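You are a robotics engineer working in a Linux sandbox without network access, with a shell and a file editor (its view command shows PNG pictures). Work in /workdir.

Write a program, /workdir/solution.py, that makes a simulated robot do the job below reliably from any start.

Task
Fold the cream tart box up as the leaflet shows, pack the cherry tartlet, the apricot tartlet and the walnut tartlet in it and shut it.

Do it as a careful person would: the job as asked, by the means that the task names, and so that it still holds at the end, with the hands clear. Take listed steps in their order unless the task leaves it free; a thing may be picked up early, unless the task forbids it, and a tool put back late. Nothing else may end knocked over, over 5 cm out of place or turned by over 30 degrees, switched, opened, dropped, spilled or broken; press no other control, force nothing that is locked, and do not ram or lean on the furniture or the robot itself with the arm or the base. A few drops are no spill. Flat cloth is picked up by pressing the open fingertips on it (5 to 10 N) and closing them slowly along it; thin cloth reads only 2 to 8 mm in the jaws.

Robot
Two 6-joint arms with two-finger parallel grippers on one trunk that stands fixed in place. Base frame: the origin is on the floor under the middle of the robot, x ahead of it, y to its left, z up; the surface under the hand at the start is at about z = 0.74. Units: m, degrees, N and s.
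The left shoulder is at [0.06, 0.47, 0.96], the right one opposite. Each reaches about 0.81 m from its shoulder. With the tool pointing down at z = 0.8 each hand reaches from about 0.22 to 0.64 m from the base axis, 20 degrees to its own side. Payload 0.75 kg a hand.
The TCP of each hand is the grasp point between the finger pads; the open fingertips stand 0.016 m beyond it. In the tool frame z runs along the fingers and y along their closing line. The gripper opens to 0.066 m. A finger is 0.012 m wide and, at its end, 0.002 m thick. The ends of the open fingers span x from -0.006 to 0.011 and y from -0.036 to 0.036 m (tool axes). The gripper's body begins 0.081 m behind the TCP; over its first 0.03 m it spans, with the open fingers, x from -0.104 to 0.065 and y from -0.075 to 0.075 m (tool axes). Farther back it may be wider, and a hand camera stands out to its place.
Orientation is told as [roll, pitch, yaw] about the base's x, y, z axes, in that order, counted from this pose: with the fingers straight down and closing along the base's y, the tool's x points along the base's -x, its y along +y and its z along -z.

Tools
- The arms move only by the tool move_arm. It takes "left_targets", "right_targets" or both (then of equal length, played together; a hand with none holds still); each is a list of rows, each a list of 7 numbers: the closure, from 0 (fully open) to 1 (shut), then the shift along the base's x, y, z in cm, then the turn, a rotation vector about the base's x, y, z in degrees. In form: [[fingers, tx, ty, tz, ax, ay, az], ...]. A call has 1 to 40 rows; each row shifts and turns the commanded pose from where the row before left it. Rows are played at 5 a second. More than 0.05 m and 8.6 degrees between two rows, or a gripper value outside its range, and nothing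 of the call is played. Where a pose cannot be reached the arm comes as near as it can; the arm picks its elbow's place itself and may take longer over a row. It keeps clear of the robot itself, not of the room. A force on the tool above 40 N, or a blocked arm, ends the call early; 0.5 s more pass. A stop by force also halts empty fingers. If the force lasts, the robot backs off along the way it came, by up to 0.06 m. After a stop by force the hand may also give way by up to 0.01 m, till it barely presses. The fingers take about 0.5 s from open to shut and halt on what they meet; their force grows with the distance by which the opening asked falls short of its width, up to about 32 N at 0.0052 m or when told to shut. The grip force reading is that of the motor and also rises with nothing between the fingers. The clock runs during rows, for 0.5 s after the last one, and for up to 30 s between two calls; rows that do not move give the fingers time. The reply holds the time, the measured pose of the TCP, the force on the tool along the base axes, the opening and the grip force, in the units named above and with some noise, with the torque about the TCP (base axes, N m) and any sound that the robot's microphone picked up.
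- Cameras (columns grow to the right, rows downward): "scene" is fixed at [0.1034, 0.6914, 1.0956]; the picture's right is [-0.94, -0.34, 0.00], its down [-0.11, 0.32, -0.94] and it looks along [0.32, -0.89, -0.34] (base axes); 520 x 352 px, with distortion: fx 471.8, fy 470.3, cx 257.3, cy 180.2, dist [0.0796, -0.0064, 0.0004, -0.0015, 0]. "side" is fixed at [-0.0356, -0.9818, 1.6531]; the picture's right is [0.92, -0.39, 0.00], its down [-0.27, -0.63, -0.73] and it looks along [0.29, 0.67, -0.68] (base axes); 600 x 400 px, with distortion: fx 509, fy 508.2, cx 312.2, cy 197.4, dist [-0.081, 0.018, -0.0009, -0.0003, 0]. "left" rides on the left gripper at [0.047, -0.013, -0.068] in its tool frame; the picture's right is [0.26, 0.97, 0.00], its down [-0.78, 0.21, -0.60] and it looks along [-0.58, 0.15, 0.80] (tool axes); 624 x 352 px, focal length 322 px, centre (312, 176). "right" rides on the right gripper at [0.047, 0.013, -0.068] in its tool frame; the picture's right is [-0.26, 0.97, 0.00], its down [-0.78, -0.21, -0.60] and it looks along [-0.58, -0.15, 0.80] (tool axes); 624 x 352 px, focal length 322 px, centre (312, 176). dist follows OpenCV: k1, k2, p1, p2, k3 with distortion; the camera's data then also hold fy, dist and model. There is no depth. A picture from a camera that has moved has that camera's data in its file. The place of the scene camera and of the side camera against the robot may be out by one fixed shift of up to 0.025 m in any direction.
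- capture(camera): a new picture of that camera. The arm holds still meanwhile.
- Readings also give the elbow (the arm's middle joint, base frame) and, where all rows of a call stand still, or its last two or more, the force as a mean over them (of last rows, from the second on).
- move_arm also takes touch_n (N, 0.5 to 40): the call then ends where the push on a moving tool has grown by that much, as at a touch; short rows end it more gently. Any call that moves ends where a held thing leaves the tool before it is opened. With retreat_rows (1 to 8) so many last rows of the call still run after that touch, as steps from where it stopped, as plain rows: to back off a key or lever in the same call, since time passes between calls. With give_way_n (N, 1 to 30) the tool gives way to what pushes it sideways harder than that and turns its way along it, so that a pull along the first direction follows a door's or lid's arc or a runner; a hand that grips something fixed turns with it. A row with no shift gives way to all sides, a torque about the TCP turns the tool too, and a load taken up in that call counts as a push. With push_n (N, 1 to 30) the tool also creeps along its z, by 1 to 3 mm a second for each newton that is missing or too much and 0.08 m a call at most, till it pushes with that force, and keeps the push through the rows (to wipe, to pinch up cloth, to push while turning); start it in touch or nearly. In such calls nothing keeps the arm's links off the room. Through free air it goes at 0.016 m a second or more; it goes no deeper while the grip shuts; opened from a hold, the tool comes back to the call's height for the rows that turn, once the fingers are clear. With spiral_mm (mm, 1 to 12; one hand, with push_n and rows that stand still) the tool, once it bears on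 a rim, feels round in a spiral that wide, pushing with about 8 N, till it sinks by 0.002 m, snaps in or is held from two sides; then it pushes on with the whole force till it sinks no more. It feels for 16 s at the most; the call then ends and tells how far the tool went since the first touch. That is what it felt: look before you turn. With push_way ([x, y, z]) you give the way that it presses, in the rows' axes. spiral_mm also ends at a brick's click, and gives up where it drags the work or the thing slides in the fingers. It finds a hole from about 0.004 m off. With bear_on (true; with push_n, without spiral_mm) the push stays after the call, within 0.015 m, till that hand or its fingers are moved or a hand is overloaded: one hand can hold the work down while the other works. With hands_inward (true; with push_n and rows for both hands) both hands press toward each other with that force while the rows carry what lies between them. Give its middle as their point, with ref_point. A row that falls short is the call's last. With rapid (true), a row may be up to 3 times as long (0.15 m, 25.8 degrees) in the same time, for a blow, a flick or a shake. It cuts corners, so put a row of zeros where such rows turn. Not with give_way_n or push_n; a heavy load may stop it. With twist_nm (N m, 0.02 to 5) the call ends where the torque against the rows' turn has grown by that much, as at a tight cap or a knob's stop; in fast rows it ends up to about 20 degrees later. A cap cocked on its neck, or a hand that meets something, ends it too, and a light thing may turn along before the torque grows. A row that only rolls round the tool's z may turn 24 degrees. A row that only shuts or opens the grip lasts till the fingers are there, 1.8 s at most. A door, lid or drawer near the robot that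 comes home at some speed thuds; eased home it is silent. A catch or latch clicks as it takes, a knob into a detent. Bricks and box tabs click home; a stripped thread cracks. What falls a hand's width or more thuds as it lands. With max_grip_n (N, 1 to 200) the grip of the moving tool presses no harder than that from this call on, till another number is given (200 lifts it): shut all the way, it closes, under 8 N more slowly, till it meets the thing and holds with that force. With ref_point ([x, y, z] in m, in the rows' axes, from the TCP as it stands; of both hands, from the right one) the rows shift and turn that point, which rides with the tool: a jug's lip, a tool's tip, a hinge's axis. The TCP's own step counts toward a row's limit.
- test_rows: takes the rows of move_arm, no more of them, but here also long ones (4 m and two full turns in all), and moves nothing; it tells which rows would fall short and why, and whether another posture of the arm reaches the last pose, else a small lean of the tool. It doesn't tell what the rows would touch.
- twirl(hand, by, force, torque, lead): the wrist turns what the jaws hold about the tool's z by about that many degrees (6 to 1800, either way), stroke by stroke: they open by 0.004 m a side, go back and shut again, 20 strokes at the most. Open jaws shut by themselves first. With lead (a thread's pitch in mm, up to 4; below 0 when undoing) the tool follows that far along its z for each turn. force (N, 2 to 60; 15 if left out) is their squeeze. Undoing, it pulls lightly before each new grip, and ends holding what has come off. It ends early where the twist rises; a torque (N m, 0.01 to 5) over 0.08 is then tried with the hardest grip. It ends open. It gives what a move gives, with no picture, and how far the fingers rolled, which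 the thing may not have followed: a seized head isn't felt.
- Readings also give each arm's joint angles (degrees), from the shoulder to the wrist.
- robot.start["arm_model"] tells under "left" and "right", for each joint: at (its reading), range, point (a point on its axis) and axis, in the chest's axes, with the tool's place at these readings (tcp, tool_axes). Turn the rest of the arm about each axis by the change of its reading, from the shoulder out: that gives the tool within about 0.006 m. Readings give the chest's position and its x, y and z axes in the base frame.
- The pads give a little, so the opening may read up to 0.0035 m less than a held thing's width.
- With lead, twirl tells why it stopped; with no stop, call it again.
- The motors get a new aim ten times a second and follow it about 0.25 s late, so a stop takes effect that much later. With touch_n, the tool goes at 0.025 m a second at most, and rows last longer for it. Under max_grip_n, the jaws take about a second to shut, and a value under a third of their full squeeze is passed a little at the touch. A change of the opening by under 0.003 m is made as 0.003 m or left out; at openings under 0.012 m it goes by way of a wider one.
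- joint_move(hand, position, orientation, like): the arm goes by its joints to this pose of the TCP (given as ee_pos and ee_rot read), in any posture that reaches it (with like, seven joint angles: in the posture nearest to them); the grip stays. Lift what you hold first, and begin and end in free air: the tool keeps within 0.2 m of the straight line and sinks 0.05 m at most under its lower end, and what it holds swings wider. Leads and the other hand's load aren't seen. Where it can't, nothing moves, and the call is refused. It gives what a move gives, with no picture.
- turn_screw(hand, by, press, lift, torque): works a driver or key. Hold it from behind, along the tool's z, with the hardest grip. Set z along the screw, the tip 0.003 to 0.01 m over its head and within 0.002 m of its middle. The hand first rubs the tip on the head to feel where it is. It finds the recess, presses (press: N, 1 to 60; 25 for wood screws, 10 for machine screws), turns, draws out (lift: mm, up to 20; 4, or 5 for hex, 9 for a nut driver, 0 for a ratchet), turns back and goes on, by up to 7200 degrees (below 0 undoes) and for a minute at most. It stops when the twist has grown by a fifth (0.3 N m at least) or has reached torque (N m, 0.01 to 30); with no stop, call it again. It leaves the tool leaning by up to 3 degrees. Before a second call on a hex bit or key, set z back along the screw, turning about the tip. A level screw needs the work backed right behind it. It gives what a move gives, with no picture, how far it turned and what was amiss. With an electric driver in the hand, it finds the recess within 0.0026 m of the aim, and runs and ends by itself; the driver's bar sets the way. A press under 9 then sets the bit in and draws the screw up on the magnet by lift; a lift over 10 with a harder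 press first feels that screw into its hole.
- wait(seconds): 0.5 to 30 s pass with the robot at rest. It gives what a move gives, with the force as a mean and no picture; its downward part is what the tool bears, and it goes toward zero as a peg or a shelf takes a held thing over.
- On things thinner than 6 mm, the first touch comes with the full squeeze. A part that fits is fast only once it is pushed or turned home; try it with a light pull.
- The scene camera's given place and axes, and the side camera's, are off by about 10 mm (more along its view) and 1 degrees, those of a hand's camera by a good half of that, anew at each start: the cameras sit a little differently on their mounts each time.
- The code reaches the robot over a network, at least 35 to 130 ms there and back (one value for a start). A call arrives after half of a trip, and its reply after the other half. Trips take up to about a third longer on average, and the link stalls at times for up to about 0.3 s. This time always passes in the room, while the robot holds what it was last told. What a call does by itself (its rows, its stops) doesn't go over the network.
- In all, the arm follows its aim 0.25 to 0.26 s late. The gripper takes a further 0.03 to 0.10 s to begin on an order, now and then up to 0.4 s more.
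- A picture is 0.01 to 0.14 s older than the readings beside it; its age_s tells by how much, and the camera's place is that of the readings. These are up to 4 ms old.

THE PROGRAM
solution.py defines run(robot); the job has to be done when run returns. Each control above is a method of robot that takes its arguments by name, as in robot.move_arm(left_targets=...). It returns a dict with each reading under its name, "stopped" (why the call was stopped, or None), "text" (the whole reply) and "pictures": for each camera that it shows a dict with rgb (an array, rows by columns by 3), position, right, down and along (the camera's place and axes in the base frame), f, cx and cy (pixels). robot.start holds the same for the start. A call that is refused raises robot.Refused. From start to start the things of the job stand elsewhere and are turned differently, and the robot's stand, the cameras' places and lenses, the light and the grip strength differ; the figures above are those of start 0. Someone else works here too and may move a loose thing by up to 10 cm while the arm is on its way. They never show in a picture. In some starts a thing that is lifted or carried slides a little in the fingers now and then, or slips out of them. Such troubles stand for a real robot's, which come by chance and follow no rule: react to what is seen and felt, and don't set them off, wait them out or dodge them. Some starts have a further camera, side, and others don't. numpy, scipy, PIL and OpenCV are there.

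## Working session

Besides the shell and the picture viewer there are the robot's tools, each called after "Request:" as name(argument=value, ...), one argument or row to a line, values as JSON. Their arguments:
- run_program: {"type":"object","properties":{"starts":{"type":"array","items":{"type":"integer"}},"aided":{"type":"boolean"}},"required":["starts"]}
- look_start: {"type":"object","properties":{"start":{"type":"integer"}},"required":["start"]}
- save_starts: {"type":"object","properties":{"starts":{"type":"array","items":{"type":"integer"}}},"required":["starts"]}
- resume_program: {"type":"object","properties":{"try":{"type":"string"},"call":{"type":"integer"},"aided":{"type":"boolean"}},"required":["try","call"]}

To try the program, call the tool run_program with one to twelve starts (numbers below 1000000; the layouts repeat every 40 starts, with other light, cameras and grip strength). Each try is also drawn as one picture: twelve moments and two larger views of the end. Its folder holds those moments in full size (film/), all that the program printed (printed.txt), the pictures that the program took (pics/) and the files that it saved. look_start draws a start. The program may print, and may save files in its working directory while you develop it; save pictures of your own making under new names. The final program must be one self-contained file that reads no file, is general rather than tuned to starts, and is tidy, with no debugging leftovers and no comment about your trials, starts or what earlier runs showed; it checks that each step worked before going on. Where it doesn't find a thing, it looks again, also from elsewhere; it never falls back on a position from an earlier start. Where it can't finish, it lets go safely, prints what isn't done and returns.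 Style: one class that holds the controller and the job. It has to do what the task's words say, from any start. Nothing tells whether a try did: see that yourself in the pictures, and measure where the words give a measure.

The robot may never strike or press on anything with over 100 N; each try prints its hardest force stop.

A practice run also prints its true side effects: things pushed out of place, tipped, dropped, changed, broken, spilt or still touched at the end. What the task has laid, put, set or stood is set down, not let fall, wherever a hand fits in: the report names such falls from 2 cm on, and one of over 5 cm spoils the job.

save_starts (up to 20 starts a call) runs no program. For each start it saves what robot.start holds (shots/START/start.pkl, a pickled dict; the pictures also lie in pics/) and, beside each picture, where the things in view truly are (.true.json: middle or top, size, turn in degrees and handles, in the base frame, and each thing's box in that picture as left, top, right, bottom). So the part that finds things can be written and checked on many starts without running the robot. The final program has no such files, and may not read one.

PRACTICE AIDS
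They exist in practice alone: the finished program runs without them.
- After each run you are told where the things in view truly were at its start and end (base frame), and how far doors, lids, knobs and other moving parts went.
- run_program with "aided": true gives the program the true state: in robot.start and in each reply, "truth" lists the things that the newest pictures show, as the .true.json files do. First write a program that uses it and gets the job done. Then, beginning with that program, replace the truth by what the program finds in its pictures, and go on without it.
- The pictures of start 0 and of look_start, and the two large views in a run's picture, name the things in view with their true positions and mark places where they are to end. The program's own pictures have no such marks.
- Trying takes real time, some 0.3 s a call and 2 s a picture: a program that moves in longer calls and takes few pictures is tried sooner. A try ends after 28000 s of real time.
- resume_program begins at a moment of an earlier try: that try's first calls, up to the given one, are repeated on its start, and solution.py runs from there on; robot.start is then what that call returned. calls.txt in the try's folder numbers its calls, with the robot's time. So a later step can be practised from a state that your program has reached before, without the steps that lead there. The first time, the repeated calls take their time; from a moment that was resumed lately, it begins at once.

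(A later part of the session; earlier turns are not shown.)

```bash
cd /workdir; ls -la . src dev | head -120; wc -l src/* dev/*.py
```

```text
.:
total 92
drwxr-xr-x  9 agent agent  4096 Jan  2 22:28 .
drwxr-xr-x 22 root  root   4096 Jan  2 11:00 ..
drwxr-xr-x  2 agent agent  4096 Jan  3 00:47 dev
drwxr-xr-x  2 agent agent  4096 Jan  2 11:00 pics
drwxr-xr-x 35 agent agent  4096 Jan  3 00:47 runs
drwxr-xr-x 42 agent agent  4096 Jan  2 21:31 shots
-rw-r--r--  1 agent agent 55695 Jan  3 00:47 solution.py
drwxr-xr-x  2 agent agent  4096 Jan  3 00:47 src
drwxr-xr-x  3 agent agent  4096 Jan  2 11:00 start0
drwxr-xr-x  2 agent agent  4096 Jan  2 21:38 v

dev:
total 736
drwxr-xr-x 2 agent agent   4096 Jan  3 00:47 .
drwxr-xr-x 9 agent agent   4096 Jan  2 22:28 ..
-rw-r--r-- 1 agent agent    751 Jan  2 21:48 an1.py
-rw-r--r-- 1 agent agent   1727 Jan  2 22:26 an10.py
-rw-r--r-- 1 agent agent   1379 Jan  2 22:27 an11.py
-rw-r--r-- 1 agent agent    645 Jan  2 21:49 an2.py
-rw-r--r-- 1 agent agent    954 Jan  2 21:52 an3.py
-rw-r--r-- 1 agent agent    953 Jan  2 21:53 an4.py
-rw-r--r-- 1 agent agent   1457 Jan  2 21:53 an5.py
-rw-r--r-- 1 agent agent   2611 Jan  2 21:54 an6.py
-rw-r--r-- 1 agent agent   1554 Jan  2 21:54 an7.py
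-rw-r--r-- 1 agent agent   2326 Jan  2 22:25 an8.py
-rw-r--r-- 1 agent agent   1573 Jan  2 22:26 an9.py
-rw-r--r-- 1 agent agent    798 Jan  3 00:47 b2.py
-rw-r--r-- 1 agent agent   1280 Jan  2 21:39 base0.py
-rw-r--r-- 1 agent agent    601 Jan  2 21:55 build.py
-rw-r--r-- 1 agent agent 445323 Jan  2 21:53 calib.pkl
-rw-r--r-- 1 agent agent    579 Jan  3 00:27 e10.py
-rw-r--r-- 1 agent agent   1025 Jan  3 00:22 e11.py
-rw-r--r-- 1 agent agent    645 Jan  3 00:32 e12.py
-rw-r--r-- 1 agent agent    650 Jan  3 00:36 e13.py
-rw-r--r-- 1 agent agent    510 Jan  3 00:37 e14.py
-rw-r--r-- 1 agent agent    420 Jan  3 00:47 e15.py
-rw-r--r-- 1 agent agent   1532 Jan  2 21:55 e2.py
-rw-r--r-- 1 agent agent    726 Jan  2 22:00 e3.py
-rw-r--r-- 1 agent agent   1036 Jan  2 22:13 e4.py
-rw-r--r-- 1 agent agent    594 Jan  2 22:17 e5.py
-rw-r--r-- 1 agent agent    724 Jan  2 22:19 e6.py
-rw-r--r-- 1 agent agent    854 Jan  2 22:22 e7.py
-rw-r--r-- 1 agent agent   1526 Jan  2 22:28 e8.py
-rw-r--r-- 1 agent agent   1036 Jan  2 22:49 e9.py
-rw-r--r-- 1 agent agent   5275 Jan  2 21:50 fing.py
-rw-r--r-- 1 agent agent   1287 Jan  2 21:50 fing2.py
-rw-r--r-- 1 agent agent   2244 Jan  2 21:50 fing3.py
-rw-r--r-- 1 agent agent   5126 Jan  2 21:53 flat.py
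-rw-r--r-- 1 agent agent  83379 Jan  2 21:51 flines.pkl
-rw-r--r-- 1 agent agent    886 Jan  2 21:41 geo.py
-rw-r--r-- 1 agent agent   5153 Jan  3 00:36 h.py
-rw-r--r-- 1 agent agent   1947 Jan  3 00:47 h2.py
-rw-r--r-- 1 agent agent   2020 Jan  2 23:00 lay.py
-rw-r--r-- 1 agent agent    525 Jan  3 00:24 lay2.py
-rw-r--r-- 1 agent agent    337 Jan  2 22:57 leaf.py
-rw-r--r-- 1 agent agent   4441 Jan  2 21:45 lib0.py
-rw-r--r-- 1 agent agent   4657 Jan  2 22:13 lib1.py
-rw-r--r-- 1 agent agent    629 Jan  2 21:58 m.py
-rw-r--r-- 1 agent agent    650 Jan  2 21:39 mont.py
-rwxr-xr-x 1 agent agent     47 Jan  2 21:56 o.sh
-rw-r--r-- 1 agent agent   5425 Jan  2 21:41 poses.json
-rw-r--r-- 1 agent agent    636 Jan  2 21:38 summ.py
-rw-r--r-- 1 agent agent   1098 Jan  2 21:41 truthgeo.py

src:
total 44
drwxr-xr-x 2 agent agent 4096 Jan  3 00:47 .
drwxr-xr-x 9 agent agent 4096 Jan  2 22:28 ..
-rw-r--r-- 1 agent agent 4156 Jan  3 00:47 a_head.py
-rw-r--r-- 1 agent agent  308 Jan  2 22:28 b_class.py
-rw-r--r-- 1 agent agent 9255 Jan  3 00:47 c_arm.py
-rw-r--r-- 1 agent agent 2159 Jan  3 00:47 d_box.py
-rw-r--r-- 1 agent agent 7870 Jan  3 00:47 f_job.py
   94 src/a_head.py
   15 src/b_class.py
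  165 src/c_arm.py
   40 src/d_box.py
  146 src/f_job.py
   16 dev/an1.py
   21 dev/an10.py
   17 dev/an11.py
   13 dev/an2.py
   13 dev/an3.py
   16 dev/an4.py
   15 dev/an5.py
   40 dev/an6.py
   21 dev/an7.py
   35 dev/an8.py
   19 dev/an9.py
   10 dev/b2.py
   21 dev/base0.py
    8 dev/build.py
    9 dev/e10.py
   18 dev/e11.py
   15 dev/e12.py
   11 dev/e13.py
   10 dev/e14.py
    9 dev/e15.py
   21 dev/e2.py
   15 dev/e3.py
   19 dev/e4.py
    9 dev/e5.py
   14 dev/e6.py
   16 dev/e7.py
   27 dev/e8.py
   14 dev/e9.py
   85 dev/fing.py
   25 dev/fing2.py
   45 dev/fing3.py
   77 dev/flat.py
   16 dev/geo.py
   71 dev/h.py
   27 dev/h2.py
   25 dev/lay.py
    9 dev/lay2.py
    7 dev/leaf.py
   77 dev/lib0.py
   63 dev/lib1.py
    8 dev/m.py
   12 dev/mont.py
    8 dev/summ.py
   19 dev/truthgeo.py
 1506 total
```

```bash
cd /workdir; cat src/a_head.py src/b_class.py src/c_arm.py
```

```text
"""Fold the cream tart box, pack the three tartlets in it and shut it."""
from types import SimpleNamespace

import cv2
import numpy as np
from scipy.spatial.transform import Rotation

HANDS = ('left', 'right')
X, Y, Z = np.eye(3)
JOINTS = [0, 1, 3, 4, 5, 6]              # the third joint reading is a fixed dummy
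OPEN = 0.066
TIP = np.array([0.0045, 0.0, 0.016])     # midway between the fingertips, tool axes

# How far a joint trails its command: friction (rad), and the parts that grow with the
# gravity torque of one kilogram at the hand (rad per N m); then its stiffness (N m per rad).
FRICTION = np.radians([0.275, 0.06, 0.55, 0.14, 0.177, 0.366])
LOAD_FRICTION = np.radians([0, 0.149, 0, 0, 0, 0])
SAG = np.radians([0, 0.276, 0.139, 0.8, 0.175, 0])
STIFFNESS = np.array([65.0, 265.0, 227.0, 25.0, 45.0, 10.0])

TABLE = 0.740
CARD = 0.003
MM = 0.001


def both_sides(half):
    return half + [(-u, v) for u, v in half[::-1]]


def make_panels():
    """The blank in mm: u points away from the robot, v toward the front wall.

    Each panel has its parent, a point of its crease, its way outward from there, and its outline."""
    panels = {
        'base': (None, (0, 0), (0, 0), both_sides([(97.5, -91.6), (97.5, 91.6)])),
        'front wall': ('base', (0, 91.6), (0, 1), both_sides([(97.7, 91.6), (97.7, 141.6)])),
        'wall top': ('front wall', (0, 141.6), (0, 1), both_sides([(94.2, 141.6), (94.0, 148.5)])),
        'inner wall': ('wall top', (0, 148.5), (0, 1), both_sides(
            [(94.0, 148.5), (92.2, 194.9), (72, 194.9), (71, 197.9), (38, 197.9), (37, 194.9)])),
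        'back wall': ('base', (0, -91.6), (0, -1), both_sides([(97.5, -141.6), (97.5, -91.6)])),
        'lid': ('back wall', (0, -141.6), (0, -1), both_sides([(93.3, -314), (93.3, -141.6)])),
        'flap': ('lid', (0, -314), (0, -1), both_sides([(77, -356.7), (88, -314)]))}
    for side, sign in (('far', 1), ('near', -1)):
        def mirrored(outline):
            return [(sign * u, v) for u, v in outline[::sign]]
        panels[side + ' side'] = ('base', (sign * 97.5, 0), (sign, 0), mirrored(
            [(97.5, -88.4), (147.9, -88.4), (147.9, 88.4), (97.5, 88.4)]))
        panels[side + ' front ear'] = (side + ' side', (sign * 97.5, 88.2), (0, 1), mirrored(
            [(99.8, 88.2), (146, 88.2), (146, 128.5), (136, 147), (99.8, 147)]))
        panels[side + ' back ear'] = (side + ' side', (sign * 97.5, -88.2), (0, -1), mirrored(
            [(100, -145.9), (135.5, -145.9), (146, -126.5), (146, -88.2), (100, -88.2)]))
        panels[side + ' wing'] = ('lid', (sign * 93, -141.6), (sign, 0), mirrored(
            [(93, -307.8), (135, -291.5), (135, -193), (122.6, -170.6), (111.5, -157.5), (101, -149.7), (93, -148)]))
    return {name: SimpleNamespace(parent=parent, crease=np.array([*crease, 1.5]) * MM, out=np.array([*out, 0.0]),
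                                  outline=np.array(outline) * MM, index=5 + number)
            for number, (name, (parent, crease, out, outline)) in enumerate(panels.items())}


PANELS = make_panels()
SET = 0.59                               # the share of a held bend that the card keeps


def turn(axis, degrees):
    """Rotation matrix about an axis."""
    return from_vector(np.radians(degrees) * unit(axis))


def from_vector(vector):
    return Rotation.from_rotvec(vector).as_matrix()


def to_vector(matrix):
    return Rotation.from_matrix(matrix).as_rotvec()


def unit(vector):
    vector = np.asarray(vector, float)
    return vector / np.maximum(np.linalg.norm(vector, axis=-1, keepdims=True), 1e-12)


def tool_axes(roll_pitch_yaw):
    """The tool's axes (columns) for an orientation as the robot tells it."""
    return Rotation.from_euler('xyz', roll_pitch_yaw, degrees=True).as_matrix() @ np.diag([-1.0, 1.0, -1.0])


def hand_axes(back, bracket):
    """Tool axes, given the way from the fingertips to the wrist and the side that the hand camera sees."""
    z = -unit(back)
    x = -unit(bracket - z * (z @ bracket))
    return np.column_stack([x, np.cross(z, x), z])


def polar(radius, degrees):
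    return radius * np.array([np.cos(np.radians(degrees)), np.sin(np.radians(degrees))])


ARM_STATE = {'left': slice(20, 32), 'right': slice(32, 44)}


class Packer:
    """Controller and job."""

    def __init__(self, robot):
        self.robot, self.last = robot, robot.start
        self.state = np.zeros(68)
        self.arms = {}
        for hand in HANDS:
            self.make_arm(hand)

    # ------------------------------------------------------------------ arms

    def make_arm(self, hand):
        model = self.robot.start['arm_model'][hand]
        chest = np.array(self.last['chest position'])
        arm = SimpleNamespace(
            at=np.radians(model['at'])[JOINTS], limits=np.radians(model['range'])[JOINTS],
            points=np.array(model['point'])[JOINTS] + chest, axes=unit(np.array(model['axis'])[JOINTS]),
            tcp=np.array(model['tcp']) + chest, tool=from_vector(to_vector(np.array(model['tool_axes']).T)),
            closure=0.0, aim=None)
        arm.cross = np.cross(np.eye(3)[None], arm.axes[:, None])
        self.arms[hand] = arm
        self.anchor(hand, np.zeros(6))

    def forward(self, hand, q):
        """TCP, tool axes, Jacobian and joint places at these joint angles."""
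        arm = self.arms[hand]
        angle = (q - arm.at)[:, None, None]
        steps = np.eye(3) + np.sin(angle) * arm.cross + (1 - np.cos(angle)) * arm.cross @ arm.cross
        rotation, shift = np.eye(3), np.zeros(3)
        places, axes = np.zeros((6, 3)), np.zeros((6, 3))
        for j in range(6):
            places[j], axes[j] = rotation @ arm.points[j] + shift, rotation @ arm.axes[j]
            rotation = rotation @ steps[j]
            shift = places[j] - rotation @ arm.points[j]
        tcp = rotation @ arm.tcp + shift
        return tcp, rotation @ arm.tool, np.vstack([np.cross(axes, tcp - places).T, axes.T]), places

    def inverse(self, hand, tcp, axes, q):
        """Joint angles near q for a pose, or None."""
        limits = self.arms[hand].limits
        weight = np.array([1, 1, 1, 0.2, 0.2, 0.2])
        for _ in range(30):
            at, at_axes, jacobian, _ = self.forward(hand, q)
            error = np.r_[tcp - at, to_vector(axes @ at_axes.T)] * weight
            if np.linalg.norm(error) < 2e-5:
                return q
            jacobian = jacobian * weight[:, None]
            step = np.linalg.solve(jacobian.T @ jacobian + 1e-6 * np.eye(6), jacobian.T @ error)
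            q = np.clip(q + step * min(1.0, 0.5 / np.abs(step).max()), limits[:, 0] + 0.05, limits[:, 1] - 0.05)
        return None

    def read_pose(self, hand):
        return np.array(self.last[hand + '_ee_pos']), tool_axes(self.last[hand + '_ee_rot'])

    def joints(self, hand):
        return np.radians(self.last[hand + '_joint angles'])[JOINTS]

    def gap(self, hand):
        return self.last[hand + '_finger_gap']

    def true_pose(self, hand, q=None, errors=None):
        """Where the fingertips truly are at these joint readings, and the tool's axes."""
        errors = self.state[ARM_STATE[hand]] if errors is None else errors
        tcp, axes, _, _ = self.forward(hand, (self.joints(hand) if q is None else q) + errors[:6])
        return tcp + errors[6:9] + axes @ (errors[9:12] + TIP), axes

    def joints_for(self, hand, tip, axes, q):
        """The joint readings that truly put the fingertips at a pose, or None."""
        errors = self.state[ARM_STATE[hand]]
        q = self.inverse(hand, tip - errors[6:9] - axes @ (errors[9:12] + TIP), axes, q + errors[:6])
        return None if q is None else q - errors[:6]

    def lead(self, hand, q, going, force=None):
        """How far the joints must be commanded beyond q, going in these directions and exerting this force."""
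        tcp, axes, jacobian, places = self.forward(hand, q)
        gravity = 9.81 * np.cross(jacobian[3:].T, tcp - 0.12 * axes[:, 2] - places)[:, 2]
        lead = SAG * gravity + (FRICTION + LOAD_FRICTION * np.abs(gravity)) * going
        if force is not None:
            lead = lead + jacobian.T @ np.r_[force, np.cross(axes @ TIP, force)] / STIFFNESS
        return lead

    def anchor(self, hand, going):
        """Take the commanded pose to be the one that holds the arm where it is."""
        arm, q = self.arms[hand], self.joints(hand)
        arm.command = self.forward(hand, q + self.lead(hand, q, going))[:2]
        arm.going, arm.aim = going, None
        arm.doubt = np.diag([0.004] * 3 + [0.006] * 3) ** 2

    def learn_command(self, hand, moved):
        """After a move through free air, the joints that moved tell where the command really lies."""
        arm, q = self.arms[hand], self.joints(hand)
        tcp, axes, jacobian, _ = self.forward(hand, q + self.lead(hand, q, arm.going))
        to_joints = np.linalg.pinv(jacobian, 1e-3)[moved]
        surprise = to_joints @ np.r_[tcp - arm.command[0], to_vector(axes @ arm.command[1].T)]
        arm.doubt = arm.doubt + np.diag([0.0005] * 3 + [0.0008] * 3) ** 2
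        noise = to_joints @ np.diag([0.0006] * 3 + [0.002] * 3) ** 2 @ to_joints.T + 0.0012 ** 2 * np.eye(len(surprise))
        gain = arm.doubt @ to_joints.T @ np.linalg.inv(to_joints @ arm.doubt @ to_joints.T + noise)
        fix = gain @ surprise
        arm.doubt = arm.doubt - gain @ to_joints @ arm.doubt
        arm.command = arm.command[0] + fix[:3], from_vector(fix[3:]) @ arm.command[1]

    def call(self, name, **arguments):
        reply = getattr(self.robot, name)(**arguments)
        if 'clock' in reply:
            self.last = reply
        return reply

    def plan_rows(self, hand, way, step):
        """Rows for a way of poses, with the lead that the soft joints need."""
        arm = self.arms[hand]
        q = self.joints(hand)
        before = arm.aim or self.pose(*self.true_pose(hand))
        closure, going, command = arm.closure, arm.going.copy(), arm.command
        rows, travel, trailing = [], np.zeros(6), np.zeros(6)
        for pose in way:
            swing = to_vector(pose.axes @ before.axes.T)
            count = max(pose.rows, int(np.ceil(max(np.linalg.norm(pose.tip - before.tip) / step,
                                                   np.linalg.norm(swing) / min(4 * step, 0.11)))))
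            closure_to = closure if pose.gap is None else float(np.clip(1 - pose.gap / OPEN, 0, 1))
            for share in np.arange(1, count + 1) / count:
                q_next = self.joints_for(hand, before.tip + share * (pose.tip - before.tip),
                                         from_vector(share * swing) @ before.axes, q)
                if q_next is None:
                    raise RuntimeError('the %s arm cannot reach there' % hand)
                change = q_next - q
                moving = np.abs(change) > np.radians(0.03)
                travel = np.where(moving & (change * going <= 0), -trailing, travel) + np.abs(change)
                trailing = 0.5 * trailing + np.abs(change)
                going = np.where(moving, np.sign(change), going)
                q = q_next
                force = before.force + share * (pose.force - before.force)
                target = self.forward(hand, q + self.lead(hand, q, going, force))[:2]
                shift, twist = 100 * (target[0] - command[0]), np.degrees(to_vector(target[1] @ command[1].T))
                parts = int(max(np.linalg.norm(shift) / 4.9, np.linalg.norm(twist) / 8.5)) + 1
                rows += [[closure + share * (closure_to - closure), *(shift / parts), *(twist / parts)]] * parts
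                command = target
            before, closure = pose, closure_to
        return SimpleNamespace(rows=rows, going=going, command=command, closure=closure, aim=before,
                               moved=travel > np.radians(0.5))

    @staticmethod
    def pose(tip, axes, gap=None, force=(0, 0, 0), rows=1):
        """A pose of the fingertips, with the opening to ask for and the force to exert there."""
        return SimpleNamespace(tip=np.array(tip, float), axes=axes, gap=gap, force=np.array(force, float), rows=rows)

    def move(self, ways, step=0.03, hold=0, free=False, **options):
        """Play a way for one hand or for both. `free`: it ends in free air."""
        plans = {hand: self.plan_rows(hand, way, step) for hand, way in ways.items()}
        length = max(len(plan.rows) for plan in plans.values()) + hold
        for first in range(0, length, 40):
            targets = {}
            for hand, plan in plans.items():
                rows = plan.rows + [[plan.closure, 0, 0, 0, 0, 0, 0]] * (length - len(plan.rows))
                targets[hand + '_targets'] = [[float(value) for value in row] for row in rows[first:first + 40]]
            reply = self.call('move_arm', **targets, **options)
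            if reply['stopped'] or 'out of reach' in reply['text']:
                for hand in plans:
                    self.arms[hand].closure = float(np.clip(1 - self.gap(hand) / OPEN, 0, 1))
                    self.anchor(hand, np.zeros(6))
                return False
        for hand, plan in plans.items():
            arm = self.arms[hand]
            arm.going, arm.command, arm.closure, arm.aim = plan.going, plan.command, plan.closure, plan.aim
            if free and plan.moved.any():
                self.learn_command(hand, plan.moved)
        return True

    def settle(self, hand, within=0.0012):
        """Trim the hand onto its aim, in free air."""
        aim = self.arms[hand].aim
        for _ in range(3):
            if np.linalg.norm(self.true_pose(hand)[0] - aim.tip) < within:
                break
            self.move({hand: [self.pose(aim.tip, aim.axes, rows=1)]}, hold=1, free=True)
```

```bash
cd /workdir; cat src/d_box.py src/f_job.py
```

```text
    # ------------------------------------------------------------------ the box's shape

    def frames(self, state=None):
        """For each panel, the rotation and shift that carry it from the flat blank to where it is."""
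        state = self.state if state is None else state
        frames = {'base': (from_vector(state[3:6]), state[:3])}
        for name, panel in PANELS.items():
            if panel.parent:
                rotation, shift = frames[panel.parent]
                bend = from_vector(np.cross(panel.out, Z) * state[panel.index])
                frames[name] = rotation @ bend, shift + rotation @ (panel.crease - bend @ panel.crease)
        return frames

    def angle(self, name):
        return np.degrees(self.state[PANELS[name].index])

    def box_axes(self):
        return turn(Z, np.degrees(self.state[5]))

    def box_point(self, u, v, z):
        """A point in mm from the middle of the box's base, with z from the table."""
        return self.state[:3] + self.box_axes() @ np.array([u, v, z]) * MM

    def crease(self, name, along=0.0, bracket=Y):
        """A panel's crease, at so many mm along it from its point. `bracket` (box axes) tells which way is along."""
        panel = PANELS[name]
        rotation, shift = self.frames()[panel.parent]
        return SimpleNamespace(point=shift + rotation @ (panel.crease + bracket * along * MM),
                               out=rotation @ panel.out, up=rotation[:, 2], along=rotation @ bracket)

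    def astride(self, crease, place, lean, width, finger=0, gap=None, force=(0, 0), rows=1):
        """A pose with the jaws across a crease, leaning inward by `lean`.

        `place` (mm outward and up from the crease) is that of the outer (1) or inner (-1) fingertip or of
        the point between them (0) when the jaws stand `width` apart."""
        plane = np.column_stack([crease.out, crease.up])
        middle = np.array(place) - finger * polar(width / 2, lean)
        return self.pose(crease.point + plane @ middle * MM, hand_axes(plane @ polar(1, 90 + lean), crease.along),
                         (width if gap is None else gap) * MM, plane @ force, rows)

    # ------------------------------------------------------------------ moves

    def go(self, hand, *way, **options):
        return self.move({hand: way}, **options)

    def shifted(self, pose, shift, rows=1, force=(0, 0, 0)):
        return self.pose(pose.tip + shift, pose.axes, pose.gap, force, rows)

    def here(self, hand):
        return self.arms[hand].aim or self.pose(*self.true_pose(hand))

    def travel(self, hand, pose, height=0.12):
        """Go to a pose in free air by way of a safe height."""
        start, level = self.here(hand), TABLE + height
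        way = []
        if start.tip[2] < level:
            way.append(self.pose([*start.tip[:2], level], start.axes))
        over = self.pose([*pose.tip[:2], max(level, pose.tip[2])], pose.axes, pose.gap)
        way += self.by_joints(hand, way[-1] if way else start, over)
        self.go(hand, *way, pose, self.shifted(pose, 0, rows=1), free=True)

    def by_joints(self, hand, start, goal):
        """Poses on a straight line that roll the wrist the way round that its range allows."""
        arm = self.arms[hand]
        rolls = []
        for pose in (start, goal):
            heading = np.arctan2(pose.tip[1] - arm.points[0][1], pose.tip[0] - arm.points[0][0])
            tilt = Rotation.align_vectors([pose.axes[:, 2]], [-Z])[0]
            level = tilt.inv().as_matrix() @ pose.axes
            roll = (np.arctan2(-level[1, 0], -level[0, 0]) - heading + np.pi) % (2 * np.pi) - np.pi
            rolls.append(np.r_[tilt.as_rotvec(), heading + roll])
        way = []
        for share in (0.25, 0.5, 0.75, 1):
            now = rolls[0] + share * (rolls[1] - rolls[0])
            way.append(self.pose(start.tip + share * (goal.tip - start.tip),
                                 from_vector(now[:3]) @ tool_axes([0, 0, np.degrees(now[3])]), goal.gap))
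        return way

    def come_down(self, hand, pose, last=0.010, height=0.12):
        """Travel to just above a pose and trim the hand's place there."""
        self.travel(hand, self.shifted(pose, (last + 0.02) * Z), height)
        self.go(hand, self.shifted(pose, last * Z, rows=3), hold=1, free=True)
        self.settle(hand, 0.002)

    def pause(self, seconds):
        self.call('wait', seconds=seconds)

    # ------------------------------------------------------------------ folds

    def pinch_up(self, hand, crease, length, lean=-4.0):
        """Take a flat panel between its edge and the groove of its crease and bend it off the table."""
        width = min(length + 17, 66)

        def edge(lean, width, press, gap=None, rows=1, outside=0):
            return self.astride(crease, (length + outside, -1.5), lean, width, 1, gap, (0, -press), rows)

        def groove(lean, press=8, gap=0, rows=2):
            return self.astride(crease, (1.5, -0.5), lean, length - 2 if not gap else gap, -1, gap, (0, -press), rows)

        self.come_down(hand, edge(lean, width, 0, outside=7))
        self.go(hand, edge(lean, width, 4, rows=3, outside=7), edge(lean, width, 14, rows=2, outside=7),
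                edge(lean + 1, width - 5, 14, rows=2, outside=2), edge(lean + 2, width - 10, 14, rows=2),
                edge(lean + 3, length - 2, 14, gap=length - 12, rows=4), hold=2, max_grip_n=22)
        caught = abs(self.gap(hand) / MM - length + 3.5) < 3.5
        if caught:
            self.go(hand, groove(8), groove(45, rows=7))
            caught = abs(self.gap(hand) / MM - length + 3.5) < 3.5
        if caught:
            self.pause(4)
            self.go(hand, groove(22, rows=4), groove(22, press=0, gap=length + 12, rows=3))
        self.go(hand, self.pose(self.here(hand).tip + 0.022 * Z, self.here(hand).axes, OPEN, rows=2), free=True)
        return caught

    def on_faces(self, crease, edge, slope, lean, depth, gap=0, rows=2):
        """A pose with a panel's edge `depth` up the outer pad and the inner fingertip on the panel's face."""
        skew = np.radians(slope - lean)
        width = max(2.0, depth / np.tan(skew) + 3 / np.sin(skew) - 0.1 * depth)
        tip = edge + polar(1.5, slope - 90) - polar(depth, 90 + lean) - polar(0.1 * depth, lean)
        return self.astride(crease, tip, lean, width, 1, width if gap is None else gap, rows=rows)

    def bend_over(self, hand, crease, edge_at, start, peak):
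        """Grip a slightly raised panel by its faces, bend it to `peak` and hold it there till it has set.

        `edge_at` gives the place of the panel's edge for each slope."""
        depth = min(edge_at(start)[1] - 1, 24)
        first = self.on_faces(crease, edge_at(start), start, -8, depth, gap=None, rows=4)
        wide = self.astride(crease, edge_at(start) + (9, -depth - 1), -8, 66, 1, rows=3)
        self.come_down(hand, wide, last=0.012, height=0.04)
        way = [self.on_faces(crease, edge_at(slope), slope, np.interp(slope, [20, 55, 95, 135], [-7, 0, 12, 47]), depth)
               for slope in np.linspace(start + 7, peak, 8)]
        self.go(hand, wide, first, *way, max_grip_n=25)
        if not 0.0008 < self.gap(hand) < 0.008:
            return False
        self.pause(8)
        self.go(hand, *[self.on_faces(crease, edge_at(slope), slope, slope - 90, depth, rows=3)
                        for slope in (110, SET * peak + 3)])
        return True

    def let_go(self, hand, gap=0.03, rise=0.04):
        here = self.here(hand)
        self.go(hand, self.pose(here.tip, here.axes, gap, rows=2), self.pose(here.tip, here.axes, rows=2),
                self.pose(here.tip - rise * here.axes[:, 2], here.axes, rows=2), free=True)

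    def carry_box(self, hand, x, y, yaw):
        """Slide the box, which the hand holds, to a new place."""
        here, swing = self.here(hand), turn(Z, yaw - np.degrees(self.state[5]))
        goal = np.array([x, y, self.state[2]])
        self.go(hand, self.pose(goal + swing @ (here.tip - self.state[:3]), swing @ here.axes, rows=3), step=0.012)
        self.state[:3], self.state[5] = goal, np.radians(yaw)

    def hold_down(self, hand, u, v, lean, press=15, height=0.12):
        """Press the shut fingers on the card, leaning toward the hand's own side."""
        axes, side = self.box_axes(), 1 if hand == 'left' else -1
        pose = self.pose(self.box_point(u, v, 3 + 2 * np.sin(np.radians(lean))),
                         hand_axes(axes @ np.r_[0, polar(1, 90 - side * lean)], axes[:, 0]), 0.0)
        self.come_down(hand, pose, height=height)
        self.go(hand, self.shifted(pose, 0, 2), self.shifted(pose, 0, 2, -press * Z))

    def lift_off(self, hand, rise=0.05):
        here = self.here(hand)
        self.go(hand, self.shifted(here, 0, 2), self.shifted(here, 0.008 * Z, 2), self.shifted(here, rise * Z, 2), free=True)

    def roll_in(self, hand, name, along, radius, peak, flip, height=0.12):
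        """Grip an ear or a wing from the end of its crease and fold it in by a roll of the wrist."""
        panel = PANELS[name]
        crease = self.crease(name, along, PANELS[panel.parent].out)
        plane = np.column_stack([crease.out, crease.up])

        def at(angle, gap, rows=1):
            way = plane @ polar(1, angle)
            return self.pose(crease.point + radius * MM * way, hand_axes(crease.along, flip * way), gap, rows=rows)

        start = self.angle(name)
        ready = at(start, 0.034, rows=3)
        self.travel(hand, self.shifted(ready, 0.045 * crease.along), height)
        self.go(hand, ready, hold=1, free=True)
        self.go(hand, at(start, 0.0005, rows=3), hold=2, max_grip_n=20)
        if not 0.0008 < self.gap(hand) < 0.008:
            self.let_go(hand)
            return False
        self.go(hand, *[at(angle, None) for angle in np.arange(start + 6, peak, 6)], at(peak, None))
        self.pause(8)
        self.go(hand, *[at(angle, None) for angle in np.linspace(peak, SET * peak, 11)[1:]])
        self.let_go(hand, 0.02)
        return True
```

```bash
cd /workdir; cat dev/b2.py dev/h2.py dev/e15.py dev/o.sh dev/m.py
```

```text
import sys,re,base64,glob
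def cut(f,stop="if __name__"):
    s=open('/workdir/dev/'+f).read(); s=s[:s.index(stop)] if stop in s else s
    return '\n'.join(l for l in s.split('\n') if not re.match(r'(from (fing|lib0|geo|flat) |import sys;)',l))+'\n'
s=''.join(open('/workdir/src/'+f).read() for f in('a_head.py','b_class.py','c_arm.py','d_box.py','f_job.py'))
s+='Rot=Rotation\n'+cut('fing.py')+cut('flat.py','def load(')+'def coarse'+open('/workdir/dev/flat.py').read().split('def coarse')[1]+cut('h.py')+cut('h2.py')
st='None'
if len(sys.argv)>2:
    r,n=sys.argv[2].split(':'); st="__import__('base64').b64decode(%r)"%base64.b64encode(open(glob.glob(f'/workdir/runs/{r}*/state{n}.pkl')[0],'rb').read()).decode()
open('/workdir/solution.py','w').write(s+f'STATE={st}\n'+open(sys.argv[1]).read())
NAMES={n:n.replace('far','left').replace('near','right').replace('wing','lid wing').replace('flap','lid flap') for n in PANELS if n!='base'}
SHORT={n:''.join(w[0] for w in n.split()) for n in NAMES}; SHORT.update({'front wall':'FW','wall top':'WT','inner wall':'IW','back wall':'BW','lid':'LID','flap':'FL'})
class Dev2(Dev):
    def go(s,h,*way,tag='',**kw):
        r=s.move({h:list(way)},**kw)
        if not s.quiet and (not kw.get('free') or not r): s.rep(h,tag)
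        return r
    def rep(s,h,tag=''):
        L=s.last; b=s.T.get('cream tart box',{}); o,B=s.state[:3],s.box_axes(); p,R=s.true_pose(h); w=s.arms[h].aim or s.pose(p,R)
        snd=' '.join(l for l in L['text'].split('\n') if 'sound' in l or 'heard' in l)
        o2,B2=s.frame(); A={SHORT[n]:s.T[t]['now'] for n,t in NAMES.items() if t in s.T}; old=getattr(s,'shown',{}); ch={k:v for k,v in A.items() if abs(v-old.get(k,0))>1.5}; s.shown={**old,**ch}
        print(s.n,tag,h[0],(1000*B.T@(p-o)).round(0),'e',(1000*B.T@(p-w.tip)).round(0),'F',(B.T@L[h+'_contact_force']).round(0),'g',round(1000*s.gap(h),1),round(L[h+'_grasp_force']),L['stopped'] or ('REACH' if 'out of reach' in L['text'] else ''),snd,'|',np.r_[1e3*(B.T@(o2-o))[:2],np.degrees(to_vector(B2@B.T)[2])].round(0),b.get('tilt') or '',' '.join('%s=%.0f'%kv for kv in ch.items()))
    def peek(s,*cams):
        for cam in cams or ('side',): s.cap(cam)
        o,B=s.frame(); s.state[:3]=o; s.state[3:6]=to_vector(B)
        for n,t in NAMES.items():
            if t in s.T: s.state[PANELS[n].index]=np.radians(s.T[t]['now'])
        print('PEEK',s.n,o[:2],round(np.degrees(s.state[5]),1),' '.join('%s=%.0f'%(SHORT[n],s.angle(n)) for n in NAMES if abs(s.angle(n))>1.5))
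    def pause(s,t): Packer.pause(s,t)
def guard(f):
    def run(robot):
        c=Dev2(robot,STATE)
        try: f(c)
        except Exception:
            import traceback; print(traceback.format_exc()[-900:])
        c.save()
    return run
@guard
def run(c):
    h='right'; c.move({'left':[c.pose([0.3,0.3,1.0],tool_axes([0,0,0]))]},free=True); c.peek()
    for side,along,goal in(('far',-50,(0.39,-0.17,0)),('near',0,None)):
        cr=c.crease(side+' side',along)
        if not c.pinch_up(h,cr,50.4): return
        if not c.bend_over(h,cr,lambda a:polar(50.4,a),22,135): return
        if goal: c.carry_box(h,*goal)
        c.let_go(h); c.peek(); c.mark()
cat $(ls -d /workdir/runs/* | tail -1)/out.txt
import sys,glob,cv2,numpy as np
from mont import mont
run=sorted(glob.glob('/workdir/runs/*'))[-1] if len(sys.argv)<2 or sys.argv[1]=='-' else glob.glob('/workdir/runs/'+sys.argv[1]+'*')[0]
pat=sys.argv[2] if len(sys.argv)>2 else '*'
fs=[f for p in pat.split(',') for f in sorted(glob.glob(run+'/pics/'+p+'.png')) if '/000_' not in f]
sl=sys.argv[3] if len(sys.argv)>3 else ':'
fs=eval('fs['+sl+']'); cols=int(sys.argv[4]) if len(sys.argv)>4 else 3; w=int(sys.argv[5]) if len(sys.argv)>5 else 520
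mont([(255*(cv2.imread(f)/255.)**0.75).astype(np.uint8) for f in fs],'/workdir/v/a.png',cols,w,[f.split('/')[-1][:-4] for f in fs])
```

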